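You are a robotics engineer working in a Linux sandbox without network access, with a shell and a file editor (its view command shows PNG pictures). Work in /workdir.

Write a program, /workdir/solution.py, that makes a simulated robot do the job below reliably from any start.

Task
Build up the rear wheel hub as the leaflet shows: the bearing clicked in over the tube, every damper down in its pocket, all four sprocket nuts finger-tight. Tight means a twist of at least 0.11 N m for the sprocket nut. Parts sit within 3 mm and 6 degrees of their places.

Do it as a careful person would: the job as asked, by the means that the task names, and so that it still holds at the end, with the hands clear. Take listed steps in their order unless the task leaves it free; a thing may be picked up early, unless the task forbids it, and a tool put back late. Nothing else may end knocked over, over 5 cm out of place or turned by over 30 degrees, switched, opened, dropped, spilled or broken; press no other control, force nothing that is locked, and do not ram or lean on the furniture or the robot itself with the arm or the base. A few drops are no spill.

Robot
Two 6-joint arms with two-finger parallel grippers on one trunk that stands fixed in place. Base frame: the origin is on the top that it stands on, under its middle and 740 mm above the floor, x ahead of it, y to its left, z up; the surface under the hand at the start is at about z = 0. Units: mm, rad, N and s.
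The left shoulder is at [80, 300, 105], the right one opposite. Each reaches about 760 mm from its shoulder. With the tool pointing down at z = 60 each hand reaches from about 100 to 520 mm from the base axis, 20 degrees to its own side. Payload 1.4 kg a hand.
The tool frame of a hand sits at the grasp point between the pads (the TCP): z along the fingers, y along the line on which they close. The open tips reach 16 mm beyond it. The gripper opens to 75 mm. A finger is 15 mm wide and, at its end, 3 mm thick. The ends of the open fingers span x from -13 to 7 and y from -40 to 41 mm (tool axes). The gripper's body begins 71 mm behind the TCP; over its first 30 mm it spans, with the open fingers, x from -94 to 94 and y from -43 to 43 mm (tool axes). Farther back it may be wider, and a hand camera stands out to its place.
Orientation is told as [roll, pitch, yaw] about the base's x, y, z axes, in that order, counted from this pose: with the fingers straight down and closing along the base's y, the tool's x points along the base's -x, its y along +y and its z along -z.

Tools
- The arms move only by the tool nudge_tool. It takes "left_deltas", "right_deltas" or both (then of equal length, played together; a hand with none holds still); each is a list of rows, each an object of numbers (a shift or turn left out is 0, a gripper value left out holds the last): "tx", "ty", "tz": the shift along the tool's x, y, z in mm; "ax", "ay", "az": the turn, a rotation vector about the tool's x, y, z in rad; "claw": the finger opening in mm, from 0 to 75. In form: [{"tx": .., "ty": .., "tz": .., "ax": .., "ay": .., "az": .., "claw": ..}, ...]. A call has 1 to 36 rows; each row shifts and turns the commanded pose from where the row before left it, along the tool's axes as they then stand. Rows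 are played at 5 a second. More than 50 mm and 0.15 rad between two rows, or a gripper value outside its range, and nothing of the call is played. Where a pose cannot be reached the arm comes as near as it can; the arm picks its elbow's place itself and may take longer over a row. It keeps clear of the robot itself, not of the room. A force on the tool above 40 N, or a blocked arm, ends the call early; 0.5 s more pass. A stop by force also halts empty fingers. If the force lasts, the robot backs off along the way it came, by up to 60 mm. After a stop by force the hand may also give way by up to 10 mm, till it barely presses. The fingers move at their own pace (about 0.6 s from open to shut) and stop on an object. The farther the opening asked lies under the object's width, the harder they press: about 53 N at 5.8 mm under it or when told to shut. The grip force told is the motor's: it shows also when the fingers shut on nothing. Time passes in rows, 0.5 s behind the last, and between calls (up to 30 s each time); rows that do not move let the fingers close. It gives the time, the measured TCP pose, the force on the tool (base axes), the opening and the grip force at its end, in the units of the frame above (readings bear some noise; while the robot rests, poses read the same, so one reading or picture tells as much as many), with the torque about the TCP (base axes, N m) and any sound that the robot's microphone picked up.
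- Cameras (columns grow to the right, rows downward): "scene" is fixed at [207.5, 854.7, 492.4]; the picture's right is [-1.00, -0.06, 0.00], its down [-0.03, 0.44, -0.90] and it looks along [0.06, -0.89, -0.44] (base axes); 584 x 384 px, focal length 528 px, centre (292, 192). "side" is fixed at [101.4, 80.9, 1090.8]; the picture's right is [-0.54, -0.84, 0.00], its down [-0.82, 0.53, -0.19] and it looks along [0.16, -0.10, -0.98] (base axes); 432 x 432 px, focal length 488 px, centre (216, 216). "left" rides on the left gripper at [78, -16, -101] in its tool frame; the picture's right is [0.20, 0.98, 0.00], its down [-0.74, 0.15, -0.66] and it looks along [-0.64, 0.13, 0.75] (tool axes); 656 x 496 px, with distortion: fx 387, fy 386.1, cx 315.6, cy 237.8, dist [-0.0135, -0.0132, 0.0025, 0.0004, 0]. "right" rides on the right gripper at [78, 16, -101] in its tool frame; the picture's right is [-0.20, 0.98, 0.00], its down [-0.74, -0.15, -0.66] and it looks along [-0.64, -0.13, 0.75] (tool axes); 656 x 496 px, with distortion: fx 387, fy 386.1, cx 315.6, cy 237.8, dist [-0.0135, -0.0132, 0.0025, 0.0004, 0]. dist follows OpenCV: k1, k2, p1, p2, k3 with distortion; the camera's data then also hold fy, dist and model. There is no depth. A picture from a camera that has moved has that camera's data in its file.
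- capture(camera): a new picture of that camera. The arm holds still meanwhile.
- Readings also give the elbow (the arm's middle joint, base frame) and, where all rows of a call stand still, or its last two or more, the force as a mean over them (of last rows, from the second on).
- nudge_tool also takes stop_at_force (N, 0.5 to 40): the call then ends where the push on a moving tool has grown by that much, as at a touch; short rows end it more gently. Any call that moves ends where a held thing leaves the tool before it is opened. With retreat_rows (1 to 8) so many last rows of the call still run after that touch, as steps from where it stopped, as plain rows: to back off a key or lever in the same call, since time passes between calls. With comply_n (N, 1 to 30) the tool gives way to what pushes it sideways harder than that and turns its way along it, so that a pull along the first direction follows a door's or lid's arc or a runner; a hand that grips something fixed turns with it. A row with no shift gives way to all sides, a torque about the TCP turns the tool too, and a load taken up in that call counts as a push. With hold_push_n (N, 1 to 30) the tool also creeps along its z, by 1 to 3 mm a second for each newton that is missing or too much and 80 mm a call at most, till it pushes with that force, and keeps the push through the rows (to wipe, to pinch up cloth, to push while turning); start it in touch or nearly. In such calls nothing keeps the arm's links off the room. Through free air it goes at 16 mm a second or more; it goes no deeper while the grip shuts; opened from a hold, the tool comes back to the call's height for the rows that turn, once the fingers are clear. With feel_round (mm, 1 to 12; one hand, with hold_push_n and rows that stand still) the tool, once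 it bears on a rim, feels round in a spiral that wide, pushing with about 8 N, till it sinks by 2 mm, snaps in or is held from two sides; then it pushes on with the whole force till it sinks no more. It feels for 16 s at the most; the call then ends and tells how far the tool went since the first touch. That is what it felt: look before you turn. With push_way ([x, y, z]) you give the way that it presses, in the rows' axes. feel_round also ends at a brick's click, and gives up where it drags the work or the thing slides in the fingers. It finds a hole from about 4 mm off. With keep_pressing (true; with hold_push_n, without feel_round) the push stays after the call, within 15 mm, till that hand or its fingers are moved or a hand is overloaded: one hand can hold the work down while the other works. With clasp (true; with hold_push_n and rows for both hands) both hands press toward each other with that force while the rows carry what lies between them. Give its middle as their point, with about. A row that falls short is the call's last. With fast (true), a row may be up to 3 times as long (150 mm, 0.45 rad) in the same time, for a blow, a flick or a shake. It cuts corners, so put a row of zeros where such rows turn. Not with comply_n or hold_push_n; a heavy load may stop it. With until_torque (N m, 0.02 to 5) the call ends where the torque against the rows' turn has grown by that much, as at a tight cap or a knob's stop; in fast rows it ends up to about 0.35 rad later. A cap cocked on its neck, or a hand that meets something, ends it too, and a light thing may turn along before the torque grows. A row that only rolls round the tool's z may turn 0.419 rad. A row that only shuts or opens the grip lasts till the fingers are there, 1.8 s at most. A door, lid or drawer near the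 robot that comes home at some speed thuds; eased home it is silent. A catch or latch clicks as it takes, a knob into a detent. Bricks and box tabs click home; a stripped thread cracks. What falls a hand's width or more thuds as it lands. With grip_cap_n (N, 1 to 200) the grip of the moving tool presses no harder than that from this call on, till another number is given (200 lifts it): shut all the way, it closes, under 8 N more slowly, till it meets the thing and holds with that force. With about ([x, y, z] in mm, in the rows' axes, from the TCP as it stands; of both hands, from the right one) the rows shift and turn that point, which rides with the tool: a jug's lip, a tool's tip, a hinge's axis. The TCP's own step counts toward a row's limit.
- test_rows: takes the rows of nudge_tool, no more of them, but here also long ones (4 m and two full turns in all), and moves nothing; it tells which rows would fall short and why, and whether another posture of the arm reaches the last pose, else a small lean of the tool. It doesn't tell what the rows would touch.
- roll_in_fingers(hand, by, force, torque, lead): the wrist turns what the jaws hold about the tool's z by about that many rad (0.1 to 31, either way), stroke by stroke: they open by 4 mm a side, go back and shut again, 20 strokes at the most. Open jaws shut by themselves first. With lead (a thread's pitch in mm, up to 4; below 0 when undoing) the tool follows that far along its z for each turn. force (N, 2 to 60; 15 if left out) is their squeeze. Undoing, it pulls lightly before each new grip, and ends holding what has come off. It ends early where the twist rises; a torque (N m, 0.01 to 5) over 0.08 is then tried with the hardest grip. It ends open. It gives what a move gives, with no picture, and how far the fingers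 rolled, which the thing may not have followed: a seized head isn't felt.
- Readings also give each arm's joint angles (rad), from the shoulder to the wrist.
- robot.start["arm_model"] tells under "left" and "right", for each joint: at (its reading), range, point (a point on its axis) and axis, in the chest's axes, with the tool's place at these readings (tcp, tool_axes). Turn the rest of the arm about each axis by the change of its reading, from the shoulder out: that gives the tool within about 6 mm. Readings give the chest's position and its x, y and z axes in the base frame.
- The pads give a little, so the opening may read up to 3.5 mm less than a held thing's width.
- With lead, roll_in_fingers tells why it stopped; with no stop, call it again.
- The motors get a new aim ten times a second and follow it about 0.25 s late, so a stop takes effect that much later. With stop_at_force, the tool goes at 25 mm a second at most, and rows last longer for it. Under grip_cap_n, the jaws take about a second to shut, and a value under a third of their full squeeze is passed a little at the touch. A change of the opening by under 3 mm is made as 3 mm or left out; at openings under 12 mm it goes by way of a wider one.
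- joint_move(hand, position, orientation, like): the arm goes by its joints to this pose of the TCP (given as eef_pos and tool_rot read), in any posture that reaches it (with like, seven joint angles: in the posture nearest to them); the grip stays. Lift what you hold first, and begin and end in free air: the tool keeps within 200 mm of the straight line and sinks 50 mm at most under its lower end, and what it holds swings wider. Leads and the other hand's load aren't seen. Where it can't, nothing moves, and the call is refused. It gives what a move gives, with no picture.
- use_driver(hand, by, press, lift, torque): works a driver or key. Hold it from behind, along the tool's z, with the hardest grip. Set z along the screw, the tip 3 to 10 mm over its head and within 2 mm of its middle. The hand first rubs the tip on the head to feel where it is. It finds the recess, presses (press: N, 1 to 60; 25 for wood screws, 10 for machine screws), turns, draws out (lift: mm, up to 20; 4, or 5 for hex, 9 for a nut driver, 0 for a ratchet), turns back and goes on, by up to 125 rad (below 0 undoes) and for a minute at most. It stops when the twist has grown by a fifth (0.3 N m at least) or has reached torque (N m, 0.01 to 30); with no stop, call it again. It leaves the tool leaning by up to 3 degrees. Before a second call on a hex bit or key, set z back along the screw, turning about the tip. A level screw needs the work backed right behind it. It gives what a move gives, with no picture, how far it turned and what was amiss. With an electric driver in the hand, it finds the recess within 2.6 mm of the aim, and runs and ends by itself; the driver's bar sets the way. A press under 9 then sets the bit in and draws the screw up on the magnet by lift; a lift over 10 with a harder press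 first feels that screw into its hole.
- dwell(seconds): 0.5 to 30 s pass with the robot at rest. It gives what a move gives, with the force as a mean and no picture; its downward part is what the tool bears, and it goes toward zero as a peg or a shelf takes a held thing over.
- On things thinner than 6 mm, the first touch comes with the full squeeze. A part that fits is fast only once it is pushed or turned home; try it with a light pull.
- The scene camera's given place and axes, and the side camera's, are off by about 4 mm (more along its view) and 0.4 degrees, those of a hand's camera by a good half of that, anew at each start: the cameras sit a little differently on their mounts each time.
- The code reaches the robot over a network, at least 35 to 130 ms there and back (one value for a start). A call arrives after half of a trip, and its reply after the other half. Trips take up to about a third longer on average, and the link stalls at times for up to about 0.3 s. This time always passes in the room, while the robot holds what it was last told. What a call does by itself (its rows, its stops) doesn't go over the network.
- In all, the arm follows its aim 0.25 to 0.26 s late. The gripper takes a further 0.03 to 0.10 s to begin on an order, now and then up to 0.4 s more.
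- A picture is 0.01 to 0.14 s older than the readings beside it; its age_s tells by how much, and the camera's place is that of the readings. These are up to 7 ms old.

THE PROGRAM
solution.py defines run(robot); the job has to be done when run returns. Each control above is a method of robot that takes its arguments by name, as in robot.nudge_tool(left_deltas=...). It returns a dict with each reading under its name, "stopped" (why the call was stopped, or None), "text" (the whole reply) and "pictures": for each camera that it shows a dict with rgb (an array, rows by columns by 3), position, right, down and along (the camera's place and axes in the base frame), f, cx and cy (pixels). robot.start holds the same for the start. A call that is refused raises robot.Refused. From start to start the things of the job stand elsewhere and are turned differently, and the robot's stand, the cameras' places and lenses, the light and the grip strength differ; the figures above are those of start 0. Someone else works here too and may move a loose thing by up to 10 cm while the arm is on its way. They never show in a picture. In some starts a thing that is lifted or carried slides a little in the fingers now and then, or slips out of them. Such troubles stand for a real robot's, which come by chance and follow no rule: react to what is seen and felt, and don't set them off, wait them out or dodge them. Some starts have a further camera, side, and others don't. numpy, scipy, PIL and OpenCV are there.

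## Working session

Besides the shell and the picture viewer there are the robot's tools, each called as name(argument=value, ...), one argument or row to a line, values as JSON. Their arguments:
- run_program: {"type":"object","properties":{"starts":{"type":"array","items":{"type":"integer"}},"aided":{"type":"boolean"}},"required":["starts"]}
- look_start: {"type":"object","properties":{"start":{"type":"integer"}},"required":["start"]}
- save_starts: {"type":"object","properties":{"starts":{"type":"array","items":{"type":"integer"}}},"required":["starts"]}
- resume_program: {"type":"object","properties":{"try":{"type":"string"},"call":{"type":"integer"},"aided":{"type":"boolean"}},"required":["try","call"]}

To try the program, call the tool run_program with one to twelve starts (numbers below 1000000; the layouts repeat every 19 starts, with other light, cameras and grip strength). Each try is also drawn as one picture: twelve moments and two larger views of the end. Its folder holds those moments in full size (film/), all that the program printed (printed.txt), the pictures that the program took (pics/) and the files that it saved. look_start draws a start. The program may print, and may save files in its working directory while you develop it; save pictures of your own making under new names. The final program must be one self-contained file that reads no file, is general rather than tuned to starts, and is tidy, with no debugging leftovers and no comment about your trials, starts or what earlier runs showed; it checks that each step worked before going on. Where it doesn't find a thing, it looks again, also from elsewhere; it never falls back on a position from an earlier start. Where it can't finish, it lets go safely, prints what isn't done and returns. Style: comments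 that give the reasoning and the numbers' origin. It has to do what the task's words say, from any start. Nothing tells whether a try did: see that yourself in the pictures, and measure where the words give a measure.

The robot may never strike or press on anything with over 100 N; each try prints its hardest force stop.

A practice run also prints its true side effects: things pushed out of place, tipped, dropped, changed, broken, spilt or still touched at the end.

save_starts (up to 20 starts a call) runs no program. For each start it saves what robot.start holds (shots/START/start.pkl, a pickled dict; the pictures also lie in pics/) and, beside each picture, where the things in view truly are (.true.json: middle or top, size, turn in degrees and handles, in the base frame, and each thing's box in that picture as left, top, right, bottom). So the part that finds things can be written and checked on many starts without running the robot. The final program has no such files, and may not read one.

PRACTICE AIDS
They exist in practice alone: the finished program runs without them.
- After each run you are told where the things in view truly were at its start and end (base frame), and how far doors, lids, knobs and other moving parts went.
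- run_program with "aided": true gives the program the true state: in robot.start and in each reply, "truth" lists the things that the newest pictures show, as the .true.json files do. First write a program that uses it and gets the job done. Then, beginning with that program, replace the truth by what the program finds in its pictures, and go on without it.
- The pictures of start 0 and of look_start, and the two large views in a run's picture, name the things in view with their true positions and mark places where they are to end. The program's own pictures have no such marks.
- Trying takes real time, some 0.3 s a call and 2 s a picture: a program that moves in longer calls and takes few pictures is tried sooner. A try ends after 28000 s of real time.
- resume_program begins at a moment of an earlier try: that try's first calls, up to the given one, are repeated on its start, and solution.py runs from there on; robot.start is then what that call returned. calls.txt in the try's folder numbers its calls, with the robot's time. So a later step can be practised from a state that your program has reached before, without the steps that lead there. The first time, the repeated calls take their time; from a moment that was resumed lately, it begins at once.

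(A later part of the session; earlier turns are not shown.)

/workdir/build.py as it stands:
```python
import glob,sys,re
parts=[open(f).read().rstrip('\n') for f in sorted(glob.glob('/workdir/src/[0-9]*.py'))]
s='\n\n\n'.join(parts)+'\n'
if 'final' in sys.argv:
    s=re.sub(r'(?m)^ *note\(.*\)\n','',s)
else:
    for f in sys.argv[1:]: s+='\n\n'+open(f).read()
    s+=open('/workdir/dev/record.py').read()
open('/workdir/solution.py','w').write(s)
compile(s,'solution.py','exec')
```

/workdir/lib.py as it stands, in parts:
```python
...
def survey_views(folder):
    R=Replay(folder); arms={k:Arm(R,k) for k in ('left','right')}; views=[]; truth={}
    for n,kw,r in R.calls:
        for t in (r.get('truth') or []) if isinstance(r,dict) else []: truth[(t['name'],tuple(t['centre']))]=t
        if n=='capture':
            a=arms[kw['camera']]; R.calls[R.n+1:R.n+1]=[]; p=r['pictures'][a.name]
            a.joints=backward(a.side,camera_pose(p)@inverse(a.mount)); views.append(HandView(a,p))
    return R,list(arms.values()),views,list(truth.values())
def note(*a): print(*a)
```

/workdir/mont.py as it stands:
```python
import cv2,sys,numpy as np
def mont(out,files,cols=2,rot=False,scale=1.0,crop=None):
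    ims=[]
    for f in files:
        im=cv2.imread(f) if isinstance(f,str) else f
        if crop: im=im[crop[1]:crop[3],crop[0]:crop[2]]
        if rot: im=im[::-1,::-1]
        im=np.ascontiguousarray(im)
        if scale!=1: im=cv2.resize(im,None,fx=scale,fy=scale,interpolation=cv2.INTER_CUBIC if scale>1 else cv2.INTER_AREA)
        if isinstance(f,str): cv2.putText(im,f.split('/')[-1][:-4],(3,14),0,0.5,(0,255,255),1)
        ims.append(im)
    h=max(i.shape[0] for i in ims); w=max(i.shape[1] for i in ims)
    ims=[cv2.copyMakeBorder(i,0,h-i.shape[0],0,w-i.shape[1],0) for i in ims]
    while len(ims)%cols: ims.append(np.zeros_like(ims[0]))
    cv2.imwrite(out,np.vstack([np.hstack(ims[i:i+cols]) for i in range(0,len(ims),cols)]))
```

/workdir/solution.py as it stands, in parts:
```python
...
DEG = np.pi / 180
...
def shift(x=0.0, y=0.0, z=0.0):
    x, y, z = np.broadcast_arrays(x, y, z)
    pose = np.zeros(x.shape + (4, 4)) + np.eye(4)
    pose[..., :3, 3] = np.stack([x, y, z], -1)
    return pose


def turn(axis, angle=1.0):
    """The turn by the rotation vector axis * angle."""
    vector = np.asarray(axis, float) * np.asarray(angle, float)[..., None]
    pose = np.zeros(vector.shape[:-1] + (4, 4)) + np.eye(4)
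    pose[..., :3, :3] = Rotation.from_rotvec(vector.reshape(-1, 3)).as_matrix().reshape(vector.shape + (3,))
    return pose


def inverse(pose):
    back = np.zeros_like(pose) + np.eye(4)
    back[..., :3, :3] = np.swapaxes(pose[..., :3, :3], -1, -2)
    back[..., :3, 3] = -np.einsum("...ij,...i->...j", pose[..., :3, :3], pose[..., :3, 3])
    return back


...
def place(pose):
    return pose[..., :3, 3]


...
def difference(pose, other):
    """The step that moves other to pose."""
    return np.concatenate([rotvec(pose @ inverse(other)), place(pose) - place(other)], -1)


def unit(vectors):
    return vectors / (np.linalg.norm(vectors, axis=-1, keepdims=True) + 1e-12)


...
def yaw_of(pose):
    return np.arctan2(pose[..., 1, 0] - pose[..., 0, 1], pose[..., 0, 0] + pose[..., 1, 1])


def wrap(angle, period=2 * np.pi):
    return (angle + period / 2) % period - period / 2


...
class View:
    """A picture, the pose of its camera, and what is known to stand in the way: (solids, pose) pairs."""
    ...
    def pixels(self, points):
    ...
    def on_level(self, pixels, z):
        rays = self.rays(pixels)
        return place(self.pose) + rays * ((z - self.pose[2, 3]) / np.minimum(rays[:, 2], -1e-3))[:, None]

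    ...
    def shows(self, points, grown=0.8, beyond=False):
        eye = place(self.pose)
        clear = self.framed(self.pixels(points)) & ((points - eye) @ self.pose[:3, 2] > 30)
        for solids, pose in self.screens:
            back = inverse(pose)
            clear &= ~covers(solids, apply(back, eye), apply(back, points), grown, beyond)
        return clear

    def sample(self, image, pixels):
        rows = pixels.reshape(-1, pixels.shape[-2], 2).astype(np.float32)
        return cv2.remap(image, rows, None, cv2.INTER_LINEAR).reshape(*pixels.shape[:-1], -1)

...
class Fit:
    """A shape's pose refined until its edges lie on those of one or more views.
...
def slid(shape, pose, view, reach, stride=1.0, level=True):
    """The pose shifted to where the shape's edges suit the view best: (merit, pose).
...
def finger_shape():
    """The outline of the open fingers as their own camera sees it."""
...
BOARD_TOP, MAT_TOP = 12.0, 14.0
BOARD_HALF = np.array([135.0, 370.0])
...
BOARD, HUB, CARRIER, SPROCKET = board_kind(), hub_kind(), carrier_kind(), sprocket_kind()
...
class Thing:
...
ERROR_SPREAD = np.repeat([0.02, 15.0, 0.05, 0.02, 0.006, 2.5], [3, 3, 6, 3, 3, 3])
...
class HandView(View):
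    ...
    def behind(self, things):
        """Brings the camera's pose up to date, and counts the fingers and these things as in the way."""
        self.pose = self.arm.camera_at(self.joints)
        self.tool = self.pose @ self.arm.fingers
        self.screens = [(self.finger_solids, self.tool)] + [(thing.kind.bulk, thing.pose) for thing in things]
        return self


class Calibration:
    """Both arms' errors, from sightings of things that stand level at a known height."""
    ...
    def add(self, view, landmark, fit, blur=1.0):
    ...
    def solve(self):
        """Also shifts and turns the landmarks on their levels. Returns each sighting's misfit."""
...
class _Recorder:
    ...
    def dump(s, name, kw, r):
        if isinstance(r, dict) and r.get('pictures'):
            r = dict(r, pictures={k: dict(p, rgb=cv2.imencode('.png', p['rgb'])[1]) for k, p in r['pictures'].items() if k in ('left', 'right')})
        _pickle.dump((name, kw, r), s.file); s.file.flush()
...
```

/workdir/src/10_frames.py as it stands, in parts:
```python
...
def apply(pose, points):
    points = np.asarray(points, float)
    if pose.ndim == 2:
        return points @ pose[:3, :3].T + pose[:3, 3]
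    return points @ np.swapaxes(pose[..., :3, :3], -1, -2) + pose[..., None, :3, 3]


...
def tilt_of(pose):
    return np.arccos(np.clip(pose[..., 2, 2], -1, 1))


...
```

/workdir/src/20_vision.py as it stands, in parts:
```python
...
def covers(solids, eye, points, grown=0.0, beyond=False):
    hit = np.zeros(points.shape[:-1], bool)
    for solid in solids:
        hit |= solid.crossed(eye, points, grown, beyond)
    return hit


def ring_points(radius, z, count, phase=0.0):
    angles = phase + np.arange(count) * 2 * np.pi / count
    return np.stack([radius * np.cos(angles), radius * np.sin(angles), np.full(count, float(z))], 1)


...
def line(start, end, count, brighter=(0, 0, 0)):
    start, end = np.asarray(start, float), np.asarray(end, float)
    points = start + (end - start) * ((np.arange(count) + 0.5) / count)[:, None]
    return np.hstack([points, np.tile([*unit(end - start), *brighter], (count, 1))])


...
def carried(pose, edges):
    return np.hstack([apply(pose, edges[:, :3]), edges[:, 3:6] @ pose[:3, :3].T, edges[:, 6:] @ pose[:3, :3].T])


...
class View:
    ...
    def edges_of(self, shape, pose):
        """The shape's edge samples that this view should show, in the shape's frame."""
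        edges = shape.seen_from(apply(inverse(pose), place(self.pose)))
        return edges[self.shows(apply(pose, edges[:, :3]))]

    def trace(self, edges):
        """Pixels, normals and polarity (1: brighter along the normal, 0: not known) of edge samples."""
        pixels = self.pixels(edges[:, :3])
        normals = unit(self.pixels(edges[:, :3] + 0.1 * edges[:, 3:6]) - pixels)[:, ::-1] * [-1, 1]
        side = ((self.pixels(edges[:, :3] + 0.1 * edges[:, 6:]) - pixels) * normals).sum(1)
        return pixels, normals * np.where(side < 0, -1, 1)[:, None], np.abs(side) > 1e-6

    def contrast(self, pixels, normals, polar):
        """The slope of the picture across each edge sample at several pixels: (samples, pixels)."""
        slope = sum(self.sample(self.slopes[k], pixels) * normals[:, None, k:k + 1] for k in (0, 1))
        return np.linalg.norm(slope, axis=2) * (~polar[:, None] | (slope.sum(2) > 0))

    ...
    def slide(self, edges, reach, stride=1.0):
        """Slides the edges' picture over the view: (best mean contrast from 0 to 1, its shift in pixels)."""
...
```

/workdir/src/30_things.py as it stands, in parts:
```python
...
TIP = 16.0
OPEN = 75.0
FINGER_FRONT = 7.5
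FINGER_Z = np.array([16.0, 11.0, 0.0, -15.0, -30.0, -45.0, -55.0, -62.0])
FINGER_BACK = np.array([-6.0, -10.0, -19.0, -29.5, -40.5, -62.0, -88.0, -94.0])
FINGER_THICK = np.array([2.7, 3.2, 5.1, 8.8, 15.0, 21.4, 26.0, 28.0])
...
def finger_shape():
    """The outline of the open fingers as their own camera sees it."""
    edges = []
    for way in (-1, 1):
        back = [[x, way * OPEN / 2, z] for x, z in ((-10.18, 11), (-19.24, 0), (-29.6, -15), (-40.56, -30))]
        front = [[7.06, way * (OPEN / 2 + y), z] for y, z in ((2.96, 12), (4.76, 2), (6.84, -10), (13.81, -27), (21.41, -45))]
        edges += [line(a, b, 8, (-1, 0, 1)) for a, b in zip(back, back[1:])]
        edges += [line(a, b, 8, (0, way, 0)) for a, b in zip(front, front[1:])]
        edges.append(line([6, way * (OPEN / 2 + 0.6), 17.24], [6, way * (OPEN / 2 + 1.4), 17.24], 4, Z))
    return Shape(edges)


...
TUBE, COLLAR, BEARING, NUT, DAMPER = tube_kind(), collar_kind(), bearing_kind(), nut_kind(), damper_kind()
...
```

View /workdir/v/a.png

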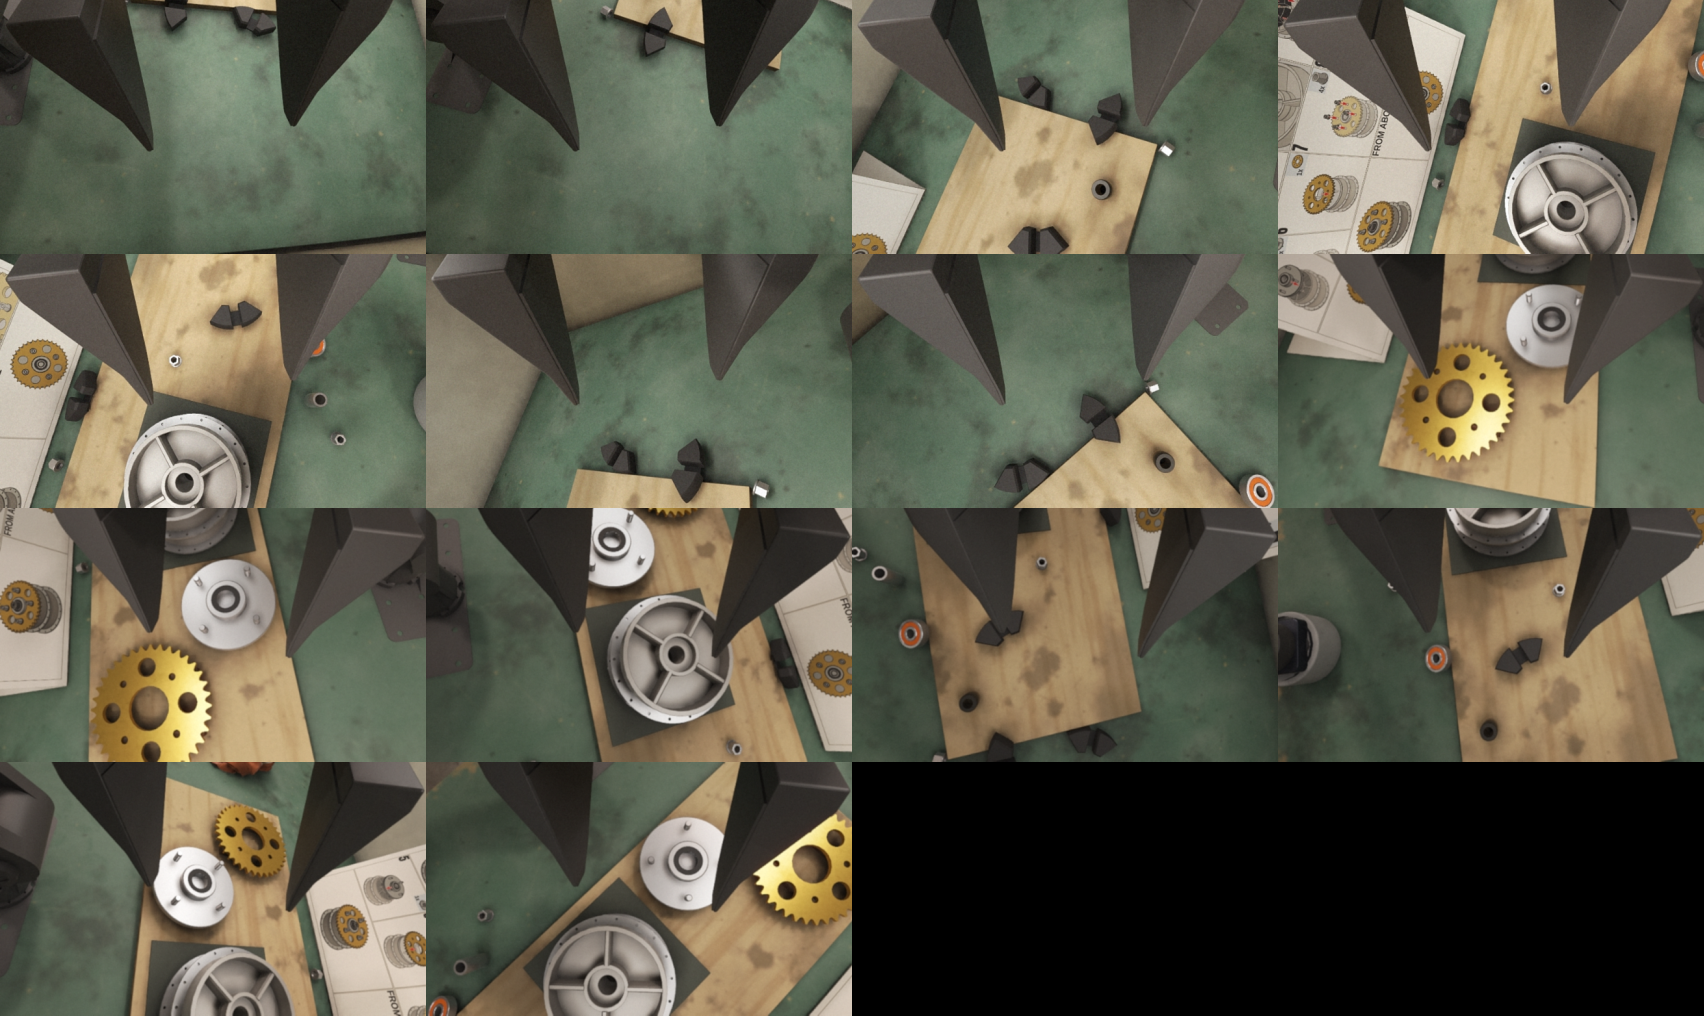

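```bash
cd /workdir
cat > src/50_landmarks.py <<'E'
# ---------------------------------------------------------------- the big things, and calibration by them

CELL = 2.0
MAP_X, MAP_Y = np.arange(0, 700, CELL), np.arange(-640, 640, CELL)
LEVEL_SPREAD = [0.004, 0.004, 0.2, 10, 10, 1.0]  # of a thing that stands on a known level
FEET = {HUB: MAT_TOP, CARRIER: BOARD_TOP, SPROCKET: 26.0}  # the sprocket waits on pegs


def map_points(z):
    x, y = np.meshgrid(MAP_X, MAP_Y, indexing="ij")
    return np.stack([x, y, np.full_like(x, z)], -1)


def from_above(view, z):
    """The picture laid out on a level: (colours, which cells it shows)."""
    points = map_points(z)
    shown = view.shows(points[::4, ::4], 3.0).astype(np.uint8)
    shown = cv2.erode(cv2.resize(shown, points.shape[1::-1], interpolation=cv2.INTER_NEAREST), np.ones((5, 5)))
    return view.sample(view.tone, view.pixels(points)), shown > 0


def peaks_of(image, apart, above):
    """The local maxima's (row, column), the highest first."""
    found = np.argwhere((image >= cv2.dilate(image, np.ones((apart, apart)))) & (image > above))
    return found[np.argsort(-image[tuple(found.T)])]


def levelled(pose, z):
    return shift(pose[0, 3], pose[1, 3], z) @ turn(Z, yaw_of(pose))


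def find_fingers(arm, pictures):
    """Where the open fingers truly stand before the camera: (pose in the camera's frame, share of edges found)."""
    shape, views = finger_shape(), [View(picture, arm.mount) for picture in pictures]
    starts = [slid(shape, np.eye(4), view, 24, 1.5, level=False)[1] for view in views]
    fits = [Fit(shape, start, views, [0.004] * 3 + [3] * 3, (5, 3, 2, 2), np.eye(4)) for start in starts[:4]]
    best = max(fits, key=lambda fit: fit.share)
    return inverse(arm.mount) @ best.pose, best.share


def round_centres(view):
    """Pixels that many edges point at from 59 or 23 mm away, as the rims and bosses of the big things do."""
    colours, shown = from_above(view, 55)
    slopes = np.stack([cv2.Sobel(colours.sum(2), -1, *order) / 24 for order in ((0, 1), (1, 0))], -1)
    strength = np.linalg.norm(slopes, axis=2) * shown
    cells = np.argwhere(strength > 0.015)
    ways, weights = unit(slopes[tuple(cells.T)]), np.minimum(strength[tuple(cells.T)], 0.04)
    votes = np.zeros(shown.shape, np.float32)
    for radius, worth in ((59, 1.0), (-59, 1.0), (23, 2.0), (-23, 2.0)):
        at = np.clip(np.rint(cells + ways * radius / CELL).astype(int), 0, np.array(shown.shape) - 1)
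        np.add.at(votes, tuple(at.T), worth * weights)
    votes = cv2.GaussianBlur(votes, (0, 0), 1.5) - cv2.GaussianBlur(votes, (0, 0), 6)
    points = [map_points(55)[tuple(cell)] for cell in peaks_of(votes, 25, 0.06)]
    return [view.pixels(point) for point in points if 120 < point[0] < 520][:3]


def fit_big(kind, view, pixel, rough):
    """The best fit of a big thing whose top's middle shows at this pixel. rough: the camera isn't calibrated."""
    guesses = []
    for lift in (-16, 0, 16) if rough else (0,):
        middle = view.on_level(pixel, FEET[kind] + lift + 0.9 * kind.height)[0]
        stand = shift(middle[0], middle[1], FEET[kind] + lift)
        stand = slid(kind.shape, stand, view, 14, 2)[1]
        guesses.append(max((slid(kind.shape, stand @ turn(Z, yaw), view, 4, 2) for yaw in np.arange(0, 90, 7.5) * DEG),
                           key=lambda guess: guess[0]))
    spread = [0.06, 0.06, 0.1, 20, 20, 20] if rough else LEVEL_SPREAD
    return max((Fit(kind.shape, pose, [view], spread, (6, 5, 4, 3, 2, 2)) for _, pose in guesses), key=lambda fit: fit.count)


def convincing(fit):
    return fit.share > 0.55 and fit.count > 0.35 * len(fit.shape.edges)


def big_things_in(view, kinds, rough):
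    for pixel in round_centres(view):
        for kind in kinds:
            fit = fit_big(kind, view, pixel, rough)
            if convincing(fit):
                yield kind, fit
                break


def find_board(views):
    """The board is where the picture is redder than green; the table is the other way round."""
    wood = np.zeros((len(MAP_X), len(MAP_Y)), np.float32)
    for view in views:
        colours, shown = from_above(view, BOARD_TOP)
        warmth = (colours[..., 0] - colours[..., 1]) / colours[..., 1] + 0.5 * (colours[..., 1] - colours[..., 2]) / colours[..., 1]
        wood += shown * np.clip((warmth - 0.06) / 0.04, -1, 1) * np.where(np.abs(warmth - 0.04) < 0.03, 0.2, 1)
    wood, size, tried = np.clip(wood, -1, 1), tuple(int(side) for side in 2 * BOARD_HALF[::-1] / CELL), []
    for yaw in np.arange(-12, 12.1, 1.0):
        turning = cv2.getRotationMatrix2D((len(MAP_Y) / 2, len(MAP_X) / 2), -yaw, 1)
        sums = cv2.blur(cv2.warpAffine(wood, turning, wood.shape[::-1]), size, borderType=cv2.BORDER_CONSTANT)
        _, best, _, cell = cv2.minMaxLoc(sums)
        column, row = cv2.invertAffineTransform(turning) @ [*cell, 1]
        tried.append((best, MAP_X[0] + row * CELL, MAP_Y[0] + column * CELL, yaw))
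    best, x, y, yaw = max(tried)
    return Thing(BOARD, shift(x, y) @ turn(Z, yaw * DEG)) if best > 0.25 else None


def sight(calibration, views, landmarks, reach, blur=1.0):
    """Adds the sightings of landmarks that are known to within reach pixels."""
    for view in views:
        for landmark in landmarks:
            view.behind([other for other in landmarks if other is not landmark and other.kind is not BOARD])
            shape, pose = landmark.kind.shape, landmark.pose
            if reach > 4 and landmark.kind is not BOARD:
                pose = slid(shape, pose, view, reach, 1.5)[1]
            rounds = (reach, 0.6 * reach, 3, 2, 2) if landmark.kind is BOARD else (4, 3, 2, 2)
            fit = Fit(shape, pose, [view], [0.02] * 3 + [10] * 3, rounds)
            if fit.share > 0.5 and fit.count > (12 if landmark.kind is BOARD else 30):
                calibration.add(view, landmark, fit, blur)


def calibrate(calibration, views):
    """Finds the board and the big things, and the arms' errors along with them. Returns them by kind."""
    sightings = [(kind, fit, view) for view in views for kind, fit in big_things_in(view.behind([]), FEET, True)]
    landmarks = {}
    for kind, fit, view in sorted(sightings, key=lambda sighting: -sighting[1].count):
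        landmark = landmarks.setdefault(kind, Thing(kind, levelled(fit.pose, FEET[kind])))
        fit = aligned(fit, landmark)
        calibration.add(view, landmark, fit, 3.0)
    note("first sightings", [(kind.name, view.arm.name[0], round(fit.share, 2)) for kind, fit, view in sightings])
    if not landmarks:
        return landmarks
    calibration.solve()
    board = find_board([view.behind([]) for view in views])
    if board:
        landmarks[BOARD] = board
    for reach, blur in ((20, 3.0), (8, 1.5), (3, 1.0)):
        calibration.sightings.clear()
        sight(calibration, views, list(landmarks.values()), reach, blur)
        misfits = calibration.solve()
        note("sightings", len(misfits), "misfit", np.median(misfits).round(1), misfits.max().round(1))
    return landmarks


def aligned(fit, thing):
    """The fit, turned by the thing's symmetry to lie nearest to its known pose."""
    period = 2 * np.pi / thing.kind.folds
    offset = yaw_of(inverse(thing.pose) @ fit.pose)
    fit.pose = fit.pose @ turn(Z, wrap(offset, period) - offset)
    return fit
E
cat > t2.py <<'E'
from lib import *
import sys
for s in sys.argv[1:]:
    R,arms,views,truth=survey_views(f'007_start{s}'); t=time.time()
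    for a in arms:
        pics=[r['pictures'][a.name] for n,kw,r in R.calls if n=='capture' and kw['camera']==a.name]
        a.fingers,sh=find_fingers(a,pics); print('fingers',round(sh,2),difference(a.mount@a.fingers,np.eye(4))*[1000,1000,1000,1,1,1])
    print(time.time()-t); C=Calibration(arms); L=calibrate(C,views); print(time.time()-t)
    for k,m in L.items(): print(k.name,place(m.pose),round(yaw_of(m.pose)/DEG,1),end='; ')
    print([t['centre'] for t in truth if 'wheel hub' in t['name']])
    for a in arms: print((a.errors/ERROR_SPREAD).round(1))
    pickle.dump(([(a.errors,a.fingers) for a in arms],{k.name:m.pose for k,m in L.items()}),open(f'runs/007_start{s}/cal.pkl','wb'))
E
python3 t2.py 29 23
```

```text
fingers 0.8 [ 1.59  1.28  4.26  0.1   1.06 -0.6 ]
fingers 0.8 [-1.36  4.7   0.48  3.66  0.27 -0.97]
0.574052095413208
first sightings [('hub', 'r', 0.81), ('hub', 'r', 0.78), ('sprocket', 'l', 0.87), ('carrier', 'l', 0.77), ('carrier', 'l', 0.84), ('sprocket', 'l', 0.89), ('carrier', 'l', 0.8), ('hub', 'l', 0.85), ('carrier', 'l', 0.82), ('sprocket', 'l', 0.82), ('hub', 'l', 0.76), ('carrier', 'l', 0.86), ('hub', 'l', 0.84), ('sprocket', 'l', 0.85)]
sightings 15 misfit 0.9 2.4
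sightings 15 misfit 1.2 2.9
sightings 15 misfit 1.5 3.5
13.256717443466187
hub [307.92 157.17  14.  ] 90.0; carrier [273.07 317.22  12.  ] 90.0; sprocket [385.64 429.63  26.  ] 90.1; [[315.0, 160.0, 49.0]]
[ 0.3 -0.4  0.1  0.3  0.3 -0.2  0.2 -0.3  0.2  0.7 -0.8  2.4  1.4  0.2 -0.4 -0.1  0.1 -0.2 -0.3 -0.4 -1.3]
[-0.6 -0.4  0.1 -0.3 -0.3  0.1  0.2 -0.  -0.3 -0.1 -0.4 -0.3  0.5  0.2  0.2 -0.1  0.1  0.   0.3 -0.1 -0.5]
fingers 0.85 [-0.62 -0.58  2.67  0.43 -1.39 -1.02]
fingers 0.79 [-0.31  2.92 -2.   -1.89 -0.71 -1.03]
0.431255578994751
first sightings [('hub', 'r', 0.87), ('carrier', 'r', 0.88), ('sprocket', 'r', 0.95), ('carrier', 'r', 0.9), ('sprocket', 'r', 0.96), ('hub', 'r', 0.86), ('carrier', 'l', 0.86), ('sprocket', 'l', 0.95), ('hub', 'l', 0.86), ('carrier', 'l', 0.86), ('hub', 'l', 0.83), ('sprocket', 'l', 0.94), ('sprocket', 'l', 0.96)]
sightings 15 misfit 0.7 1.3
sightings 15 misfit 0.9 1.7
sightings 15 misfit 1.0 1.9
13.765161275863647
hub [317.33 -87.94  14.  ] 0.8; carrier [280.15  71.51  12.  ] 0.7; sprocket [391.1  185.32  26.  ] 0.8; [[315.0, -90.0, 49.0]]
[-0.2 -1.   0.1  0.3  0.  -0.3  0.2 -0.2  0.2  0.5 -0.1  0.8  1.1 -0.  -0.2 -0.1  0.7 -0.1 -0.6  0.2 -1.8]
[-0.3 -0.4  0.2 -0.3 -0.  -0.4  0.4 -0.  -0.6 -0.4 -0.4 -0.3  0.4  0.2  0.3 -0.4  0.5 -0.   0.7  0.5 -1. ]/workdir/src/50_landmarks.py:88: RuntimeWarning: invalid value encountered in divide
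  warmth = (colours[..., 0] - colours[..., 1]) / colours[..., 1] + 0.5 * (colours[..., 1] - colours[..., 2]) / colours[..., 1]
```

```bash
cd /workdir; python3 - <<'E'
s=open('src/50_landmarks.py').read()
s=s.replace('''        warmth = (colours[..., 0] - colours[..., 1]) / colours[..., 1] + 0.5 * (colours[..., 1] - colours[..., 2]) / colours[..., 1]
        wood += shown * np.clip((warmth - 0.06) / 0.04, -1, 1) * np.where(np.abs(warmth - 0.04) < 0.03, 0.2, 1)
''','''        wood += shown * np.clip(40 * (colours[..., 0] - colours[..., 1]), -1, 1)
''')
open('src/50_landmarks.py','w').write(s)
E
(python3 t2.py 29 23 26 35 37 > v/o1.txt &  python3 t2.py 25 24 27 34 31 > v/o2.txt; wait); grep -h -e '^hub' -e finger v/o1.txt v/o2.txt; grep -h -B2 '^hub' v/o1.txt v/o2.txt | grep misfit; head -11 v/o1.txt | tail -3
```

```text
fingers 0.8 [ 1.59  1.28  4.26  0.1   1.06 -0.6 ]
fingers 0.8 [-1.36  4.7   0.48  3.66  0.27 -0.97]
hub [309.08 157.45  14.  ] 90.3; carrier [273.4  317.22  12.  ] 90.3; sprocket [385.4  430.04  26.  ] 90.3; board [344.09 157.21   0.  ] 0.3; [[315.0, 160.0, 49.0]]
fingers 0.85 [-0.62 -0.58  2.67  0.43 -1.39 -1.02]
fingers 0.79 [-0.31  2.92 -2.   -1.89 -0.71 -1.03]
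hub [317.12 -87.98  14.  ] 0.8; carrier [279.87  71.47  12.  ] 0.7; sprocket [390.78 185.17  26.  ] 0.8; board [352.08 -87.5    0.  ] 0.7; [[315.0, -90.0, 49.0]]
fingers 0.81 [-1.58  0.29  7.35 -0.11  1.28 -2.39]
fingers 0.76 [ 0.39  1.39 -8.41  0.5   0.68  1.08]
hub [309.22   9.32  14.  ] -0.7; carrier [276.05 169.94  12.  ] -0.6; sprocket [389.8  280.52  26.  ] -0.8; board [344.05   9.08   0.  ] -0.7; [[315.0, 10.0, 49.0]]
fingers 0.83 [ 3.49 -1.47  3.39 -1.5  -3.79 -4.26]
fingers 0.76 [ 3.34 -1.28 -3.17 -3.48 -4.59  0.04]
hub [264.65 -43.35  14.  ] -0.0; sprocket [342.08 228.73  26.  ] -0.1; carrier [229.61 116.72  12.  ] -0.2; board [299.73 -43.35   0.  ] -0.1; [[265.0, -40.0, 49.0]]
fingers 0.81 [ 4.71  1.55 -0.04  1.63 -3.63 -3.12]
fingers 0.75 [-2.05 -3.53 -1.03 -0.87 -1.87 -0.69]
hub [326.63  55.42  14.  ] -0.5; carrier [292.85 215.82  12.  ] -0.8; sprocket [406.33 326.62  26.  ] -0.6; board [361.56  54.88   0.  ] -0.5; [[315.0, 60.0, 49.0]]
fingers 0.79 [ 2.43 -3.16  4.83 -2.3  -1.97 -2.53]
fingers 0.8 [-0.51 -5.92 -3.05 -1.32  0.56 -0.22]
hub [321.19  51.51  14.  ] -1.4; carrier [290.08 212.35  12.  ] -1.3; sprocket [405.22 321.35  26.  ] -1.5; board [356.2   50.31   0.  ] -1.5; [[315.0, 60.0, 49.0]]
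fingers 0.82 [ 2.79  2.92  3.72  1.79 -2.1  -1.8 ]
fingers 0.8 [-2.08 -2.16 -1.54 -2.01  3.67  2.38]
hub [310.83   7.25  14.  ] -0.4; sprocket [390.05 278.96  26.  ] -0.4; carrier [276.86 167.5   12.  ] -0.5; board [345.96   7.17   0.  ] -0.4; [[315.0, 10.0, 49.0]]
fingers 0.83 [ 0.31  0.55  5.53 -2.23  0.13 -4.56]
fingers 0.78 [ 2.45 -0.62 -3.33 -0.38 -1.17 -2.02]
hub [266.51 -40.39  14.  ] 0.9; sprocket [339.57 233.23  26.  ] 0.9; carrier [229.16 119.15  12.  ] 1.0; board [301.65 -39.45   0.  ] 0.9; [[265.0, -40.0, 49.0]]
fingers 0.83 [ 1.81  0.55  0.58  0.03 -0.24 -2.37]
fingers 0.78 [ 0.38  0.37 -3.36 -2.67 -4.31  2.04]
hub [301.54 -37.88  14.  ] 0.2; carrier [265.79 121.91  12.  ] 0.2; sprocket [377.98 234.65  26.  ] 0.1; board [336.33 -37.32   0.  ] 0.2; [[315.0, -40.0, 49.0]]
fingers 0.8 [ 0.68 -1.49  1.25  0.29 -1.62 -5.33]
fingers 0.81 [-1.78 -0.07 -2.97 -1.72  3.21  0.88]
hub [313.8   68.72  14.  ] 1.4; carrier [275.11 228.06  12.  ] 1.5; sprocket [385.67 342.53  26.  ] 1.2; board [348.62  69.7    0.  ] 1.2; [[315.0, 60.0, 49.0]]
sightings 27 misfit 1.4 3.4
sightings 29 misfit 1.2 2.9
sightings 30 misfit 1.6 2.8
sightings 30 misfit 1.5 2.8
sightings 28 misfit 1.5 2.4
sightings 28 misfit 1.3 2.6
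sightings 30 misfit 1.4 2.5
sightings 31 misfit 1.5 3.2
sightings 29 misfit 1.5 2.8
sightings 30 misfit 1.9 3.6
hub [309.08 157.45  14.  ] 90.3; carrier [273.4  317.22  12.  ] 90.3; sprocket [385.4  430.04  26.  ] 90.3; board [344.09 157.21   0.  ] 0.3; [[315.0, 160.0, 49.0]]
[ 0.1 -0.8  0.1  0.3  0.2 -0.2  0.2 -0.1  0.2  0.7 -0.8  2.4  1.   0.1 -0.8  0.2 -0.4 -0.2 -0.1 -0.4 -1.5]
[-0.  -1.   0.1 -0.3 -0.2  0.   0.2 -0.2  0.1 -0.5 -0.4 -0.3  1.1  0.3  0.  -0.1  0.1 -0.  -1.1  0.6 -0.8]
```

```bash
cd /workdir; python3 - <<'E'
s=open('src/30_things.py').read()
s=s.replace("((-10.18, 11), (-19.24, 0), (-29.6, -15), (-40.56, -30))","((-10.7, 9.8), (-19.75, -1.2), (-30.1, -16.2), (-41.05, -31.2))")
s=s.replace("front = [[7.06, way * (OPEN / 2 + y), z] for y, z in ((2.96, 12), (4.76, 2), (6.84, -10), (13.81, -27), (21.41, -45))]","front = [[6.55, way * (OPEN / 2 + y), z]\n                 for y, z in ((2.96, 10.8), (4.76, 0.8), (6.84, -11.2), (13.81, -28.2), (21.41, -46.2))]")
s=s.replace("line([6, way * (OPEN / 2 + 0.6), 17.24], [6, way * (OPEN / 2 + 1.4), 17.24], 4, Z)","line([5.5, way * (OPEN / 2 + 0.6), TIP], [5.5, way * (OPEN / 2 + 1.4), TIP], 4, Z)")
s=s.replace("FINGER_FRONT = 7.5","FINGER_FRONT = 7.0").replace("[-6.0, -10.0, -19.0, -29.5, -40.5, -62.0, -88.0, -94.0]","[-6.0, -9.8, -18.8, -29.3, -40.2, -62.0, -88.0, -94.0]")
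open('src/30_things.py','w').write(s)
E
cat > src/55_parts.py <<'E'
# ---------------------------------------------------------------- finding the small parts

# How each kind can rest on a flat top: (turn from upright, yaws that look different in degrees).
ALL_ROUND, HALF_ROUND = range(0, 360, 15), range(0, 180, 15)
ON_SIDE, ON_HEAD = turn(Y, 90 * DEG), turn(X, np.pi)
NUT_ON_SIDE = turn(Y, 100 * DEG) @ turn(Z, 30 * DEG)  # on its flange and one flat's upper edge
RESTS = {
    TUBE: [(np.eye(4), [0]), (ON_SIDE, HALF_ROUND)],
    COLLAR: [(np.eye(4), [0]), (ON_SIDE, HALF_ROUND)],
    BEARING: [(np.eye(4), [0]), (ON_SIDE, HALF_ROUND)],
    NUT: [(np.eye(4), [0, 15, 30, 45]), (NUT_ON_SIDE, ALL_ROUND), (ON_HEAD, [0, 30])],
    DAMPER: [(np.eye(4), ALL_ROUND), (ON_HEAD, ALL_ROUND), (ON_SIDE, ALL_ROUND), (inverse(ON_SIDE), ALL_ROUND)],
}


def set_on(kind, attitude, x, y, level):
    """The pose of a thing turned so, with its middle over (x, y) and its lowest point on the level."""
    middle = apply(attitude, kind.middle)
    return shift(x - middle[0], y - middle[1], level - apply(attitude, kind.points)[:, 2].min()) @ attitude


def over_board(board, point):
    """How far the point lies inside the board's nearest edge, and the way out over that edge."""
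    local = apply(inverse(board.pose), point)[:2]
    axis = np.argmin(BOARD_HALF - np.abs(local))
    return (BOARD_HALF - np.abs(local))[axis], board.pose[:3, axis] * np.sign(local[axis])


def guesses_at(kind, view, pixel, board, upright_only=False):
    """The poses that a thing may have whose middle shows at this pixel: (pose, whether it rests flat)."""
    inside, outward = over_board(board, view.on_level(pixel, 15)[0])
    levels = [level for level, fits in ((BOARD_TOP, inside > -8), (0.0, inside < 3)) if fits]
    rests = [(rest, yaws, level, True) for rest, yaws in RESTS[kind][:1 if upright_only else None] for level in levels]
    guesses = [(turn(Z, yaw * DEG) @ rest, level, flat) for rest, yaws, level, flat in rests for yaw in yaws]
    if kind in (BEARING, DAMPER) and -32 < inside < 6:
        leans = [turn(np.cross(Z, outward), lean * DEG) for lean in (20, 35, 50)]
        guesses += [(lean @ turn(Z, yaw * DEG), 0.0, False) for lean in leans for yaw in RESTS[kind][0][1]]
    for attitude, level, flat in guesses:
        height = apply(set_on(kind, attitude, 0, 0, level), kind.middle)[2]
        yield set_on(kind, attitude, *view.on_level(pixel, height)[0, :2], level), flat


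def evidence(shape, pose, view):
    """How much edge a pose explains: pixels of it that show, less pixels that are missing. Also the mean contrast."""
    edges = carried(pose, view.edges_of(shape, pose))
    if len(edges) < 8:
        return 0.0, 0.0
    pixels, normals, polar = view.trace(edges)
    slope = view.contrast(pixels[:, None] + normals[:, None] * np.array([-2.0, 0.0, 2.0])[:, None], normals, polar)
    # A soft slope, as of a shadow or a stain, is no edge.
    sharp = np.maximum(slope[:, 1] - 0.8 * np.minimum(slope[:, 0], slope[:, 2]), 0)
    shown = sharp / (sharp + 1.2 * view.faint)
    apart = np.linalg.norm(pixels[:, None] - pixels, axis=2)
    lengths = 8 / np.maximum(1 - apart / 8, 0).sum(1)
    return float(lengths @ (shown - 0.4)), float(lengths @ shown / lengths.sum())


def tones_of(kind, pose, view):
    """The colours on a thing, and those around it."""
    eye = apply(inverse(pose), place(view.pose))
    across = unit(np.cross(kind.middle - eye, [0.3, 0.2, 1]))
    steps = np.linspace(-1, 1, 15) * (np.linalg.norm(kind.points - kind.middle, axis=1).max() + 9)
    grid = kind.middle + steps[:, None, None] * across + steps[:, None] * unit(np.cross(across, kind.middle - eye))
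    grid = grid.reshape(-1, 3)
    colours = view.sample(view.tone, view.pixels(apply(pose, grid))[None])[0]
    shown = view.shows(apply(pose, grid))
    on, near = (covers(kind.bulk, eye, grid, grown, True) for grown in (-1.0, 4.0))
    return colours[on & shown], colours[~near & shown]


def looks_like(kind, pose, view):
    on, around = tones_of(kind, pose, view)
    if len(on) < 4 or len(around) < 10:
        return False
    brightness = on.mean(1) / np.percentile(around.mean(1), 60)
    orange = (on[:, 0] > 1.2 * on[:, 1]) & (on[:, 1] > 1.15 * on[:, 2])
    if kind.shape.dark:
        return np.percentile(brightness, 75) < 0.92 and orange.mean() < 0.05
    return orange.mean() > 0.08 if kind is BEARING else orange.mean() < 0.05


class Sighting:
    def __init__(self, kind, pose, flat, view):
        spread = [0.01, 0.01, 0.2, 10, 10, 1.0] if flat else [0.15, 0.15, 0.2, 10, 10, 2.5]
        self.kind, self.flat, self.view = kind, flat, view
        self.fit = Fit(kind.shape, pose, [view], spread, (4, 3, 2, 2))
        self.pose = self.fit.pose
        self.score, self.contrast = evidence(kind.shape, self.pose, view)


def sightings_at(view, pixel, kinds, board):
    """What may lie at a pixel, the likeliest first."""
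    scale = view.focal[0] / np.linalg.norm(view.on_level(pixel, 15)[0] - place(view.pose))
    sightings = []
    for kind in kinds:
        reach = (20 if kind is DAMPER else 11 if kind in (TUBE, BEARING) else 7) * scale
        slides = []
        for pose, flat in guesses_at(kind, view, pixel, board):
            pose = slid(kind.shape, pose, view, reach, max(1.5, reach / 9))[1]
            pose = slid(kind.shape, pose, view, 2, 1)[1]
            slides.append((evidence(kind.shape, pose, view)[0], pose, flat))
        slides.sort(key=lambda slide: -slide[0])
        sightings += [Sighting(kind, pose, flat, view) for _, pose, flat in slides[:5]]
    return sorted((one for one in sightings if looks_like(one.kind, one.pose, view)), key=lambda one: -one.score)


def odd_spots(view, board):
    """Where the picture stands out from its surroundings: (how much, point, how much darker it is)."""
    colours, shown = from_above(view, 12)
    logs = np.log(np.maximum(colours, 0.1))
    parts = np.stack([logs.mean(2), 3 * (logs[..., 0] - logs[..., 1]), 3 * (logs[..., 1] - logs[..., 2])], -1).astype(np.float32)
    local = np.abs(apply(inverse(board.pose), map_points(12))[..., :2]) - BOARD_HALF
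    odd = np.zeros_like(parts)
    for ground in (local.max(2) < -1.5, local.max(2) > 1.5):
        weight = ground & shown
        if weight.sum() > 200:
            usual = np.median(parts[weight], axis=0)
            plain = (weight & (np.linalg.norm(parts - usual, axis=2) < 0.3)).astype(np.float32)[..., None]
            smooth = cv2.blur(parts * plain, (31, 31)) + 0.02 * usual
            odd[weight] = (parts - smooth / (cv2.blur(plain, (31, 31))[..., None] + 0.02))[weight]
    size = cv2.GaussianBlur(np.linalg.norm(odd, axis=2), (0, 0), 2.0)
    darkness = cv2.GaussianBlur(-odd[..., 0], (0, 0), 2.0)
    return [(size[tuple(cell)], map_points(12)[tuple(cell)], darkness[tuple(cell)]) for cell in peaks_of(size, 9, 0.1)]
E
cat >> lib.py <<'E'
NAMES={'black rubber damper':'damper','sprocket nut':'nut','long distance tube':'tube','sprocket carrier':'carrier','gold sprocket':'sprocket','short black axle collar':'collar','orange wheel bearing':'bearing','rear wheel hub':'hub','hub parts board':'board'}
def calibrated(s):
    R,arms,views,truth=survey_views(f'007_start{s}')
    A,P=pickle.load(open(f'/workdir/runs/007_start{s}/cal.pkl','rb'))
    for a,(e,f) in zip(arms,A): a.errors,a.fingers=e,f
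    L={k:Thing(k,P[k.name]) for k in (BOARD,HUB,CARRIER,SPROCKET)}
    b=[t for t in truth if 'board' in t['name']][0]['centre']; W=L[BOARD].pose@shift(-b[0],-b[1],0)
    T=[(NAMES[t['name']],apply(W,t['centre']),t) for t in truth if NAMES.get(t['name']) in ('damper','nut','tube','collar','bearing')]
    for v in views: v.behind([L[HUB],L[CARRIER],L[SPROCKET]])
    return arms,views,L,T,W
E
(python3 t2.py 29 23 26 35 37 > v/o1.txt &  python3 t2.py 25 24 27 34 31 > v/o2.txt; wait)
cat > t3.py <<'E'
from lib import *
import sys
for s in sys.argv[1:]:
    arms,views,L,T,W=calibrated(s); t0=time.time()
    for name,p,t in T:
        vs=[v for v in views if v.shows(p+np.r_[ring_points(22,0,8),[[0,0,0]]]).all()]
        vs.sort(key=lambda v:np.linalg.norm(place(v.pose)-p)**2/(v.pose[2,3]-p[2]))
        out=''
        for v in vs[:2]:
            sp=[(round(float(a),2),round(float(d),2)) for a,q,d in odd_spots(v,L[BOARD]) if np.linalg.norm(v.pixels(q)-v.pixels(p))<(30 if name=='damper' else 15)][:1]
            S=sightings_at(v,v.pixels(p)+[3,2],list(RESTS),L[BOARD]); seen=[]; out+=' | '+v.arm.name[0]+str(sp)
            for x in S:
                if x.kind not in seen and len(seen)<2: seen.append(x.kind); out+=' %s t%d e%.0f s%.0f c%.2f sh%.2f;'%(x.kind.name[:4],tilt_of(x.pose)/DEG,np.linalg.norm(apply(x.pose,x.kind.middle)-p),x.score,x.contrast,x.fit.share)
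        print(name[:4],t.get('tilt',0),len(vs),out)
    print(time.time()-t0)
E
(python3 t3.py 29 > v/o1.txt & python3 t3.py 37 > v/o2.txt; wait); cat v/o1.txt v/o2.txt
```

```text
tube 0 3  | r[(0.49, 0.25)] tube t0 e1 s37 c0.72 sh0.86; nut t179 e19 s18 c0.66 sh0.52; | l[(0.47, 0.1)] tube t0 e1 s43 c0.68 sh0.73; nut t179 e24 s21 c0.64 sh0.39;
damp 36 3  | r[(0.74, 0.73)] damp t26 e5 s74 c0.70 sh0.60; tube t89 e16 s18 c0.56 sh0.44; | r[(0.48, 0.41)] damp t36 e1 s84 c0.71 sh0.75; tube t89 e18 s20 c0.55 sh0.42;
damp 0 2  | l[(0.66, 0.49)] damp t0 e1 s96 c0.78 sh0.68; tube t89 e15 s15 c0.51 sh0.46; | r[(0.62, 0.46)] damp t0 e1 s119 c0.84 sh0.88; tube t90 e14 s19 c0.55 sh0.43;
damp 16 4  | r[(0.54, 0.42)] damp t14 e4 s65 c0.63 sh0.65; tube t90 e16 s10 c0.47 sh0.40; | r[(0.58, 0.51)] damp t15 e3 s87 c0.69 sh0.72; tube t89 e19 s19 c0.53 sh0.38;
damp 0 5  | r[(0.48, 0.42)] damp t0 e1 s92 c0.70 sh0.74; tube t89 e13 s12 c0.48 sh0.39; | l[(0.45, 0.33)] damp t0 e1 s92 c0.72 sh0.70; tube t89 e13 s21 c0.56 sh0.51;
coll 0 4  | r[(0.91, 0.83)] coll t0 e1 s63 c0.85 sh0.64; tube t0 e11 s43 c0.74 sh0.51; | r[(0.84, 0.8)] coll t0 e1 s65 c0.84 sh0.68; tube t0 e12 s50 c0.76 sh0.55;
bear 21 2  | l[(0.96, -0.15)] bear t18 e1 s73 c0.73 sh0.69; | l[(0.99, -0.15)] bear t20 e1 s78 c0.71 sh0.71;
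nut 101 3  | r[(0.47, 0.38)] damp t60 e18 s25 c0.56 sh0.76; nut t99 e1 s14 c0.64 sh0.47; | r[(0.37, -0.11)] damp t54 e21 s28 c0.54 sh0.77; nut t99 e1 s17 c0.62 sh0.49;
nut 0 2  | l[(0.5, 0.24)] nut t0 e1 s20 c0.73 sh0.69; tube t0 e17 s10 c0.50 sh0.43; | r[(0.42, 0.18)] nut t0 e1 s23 c0.78 sh0.84; tube t0 e20 s-1 c0.39 sh0.36;
nut 0 2  | r[(0.39, 0.13)] nut t0 e1 s24 c0.72 sh0.82; tube t0 e20 s-7 c0.34 sh0.34; | l[(0.39, 0.07)] nut t0 e1 s23 c0.69 sh0.71; tube t89 e11 s-17 c0.28 sh0.27;
nut 97 1  | r[(0.43, -0.26)] nut t100 e3 s14 c0.60 sh0.42; tube t89 e10 s5 c0.43 sh0.25;
55.270158529281616
tube 0 2  | r[(0.49, 0.3)] tube t0 e1 s31 c0.67 sh0.78; nut t179 e18 s16 c0.62 sh0.51; | l[(0.52, 0.3)] tube t0 e0 s34 c0.60 sh0.74; nut t179 e24 s14 c0.54 sh0.43;
damp 52 4  | r[(0.54, 0.51)] damp t50 e5 s23 c0.52 sh0.48; tube t90 e19 s14 c0.52 sh0.49; | l[(0.55, 0.43)] damp t40 e4 s29 c0.53 sh0.48; tube t90 e17 s15 c0.53 sh0.49;
damp 0 3  | l[(0.76, 0.63)] damp t0 e1 s106 c0.81 sh0.85; tube t89 e14 s9 c0.47 sh0.33; | l[(0.77, 0.64)] damp t0 e1 s117 c0.83 sh0.85; tube t90 e14 s12 c0.48 sh0.30;
damp 30 3  | r[(0.67, 0.62)] damp t24 e2 s38 c0.55 sh0.45; tube t90 e18 s15 c0.52 sh0.38; | r[(0.5, 0.4)] damp t29 e3 s69 c0.64 sh0.75; tube t89 e20 s11 c0.49 sh0.41;
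damp 0 3  | l[(0.63, 0.53)] damp t0 e1 s99 c0.77 sh0.90; tube t90 e13 s14 c0.51 sh0.36; | l[(0.64, 0.49)] damp t0 e1 s112 c0.78 sh0.91; coll t90 e13 s10 c0.49 sh0.41;
coll 90 3  | r[(0.42, 0.32)] coll t90 e1 s52 c0.77 sh0.71; nut t100 e7 s13 c0.55 sh0.49; | r[(0.44, 0.31)] coll t90 e1 s34 c0.69 sh0.73; nut t100 e8 s10 c0.54 sh0.47;
bear 0 2  | l[(0.97, -0.08)] bear t0 e1 s83 c0.76 sh0.83; nut t0 e3 s19 c0.68 sh0.45; | r[(0.94, -0.09)] bear t0 e1 s61 c0.68 sh0.70; nut t0 e4 s15 c0.62 sh0.37;
nut 0 2  | l[(0.42, 0.21)] nut t0 e1 s14 c0.65 sh0.72; tube t90 e14 s8 c0.47 sh0.31; | r[(0.35, 0.19)] nut t0 e1 s18 c0.68 sh0.57; tube t89 e15 s3 c0.43 sh0.27;
nut 0 4  | l[(0.5, 0.15)] nut t0 e1 s23 c0.80 sh0.80; tube t0 e17 s-1 c0.39 sh0.42; | l[(0.47, 0.18)] nut t0 e1 s21 c0.76 sh0.80; tube t89 e15 s0 c0.40 sh0.44;
nut 0 4  | r[(0.54, 0.22)] nut t0 e1 s26 c0.72 sh0.60; tube t89 e9 s9 c0.45 sh0.41; | r[(0.45, 0.21)] nut t0 e1 s25 c0.72 sh0.60; tube t89 e7 s9 c0.45 sh0.40;
nut 0 4  | r[(0.31, -0.01)] nut t99 e0 s17 c0.66 sh0.62; damp t89 e14 s10 c0.45 sh0.29; | r[(0.32, -0.03)] nut t0 e1 s27 c0.78 sh0.72; tube t89 e13 s13 c0.49 sh0.37;
54.390249490737915
```

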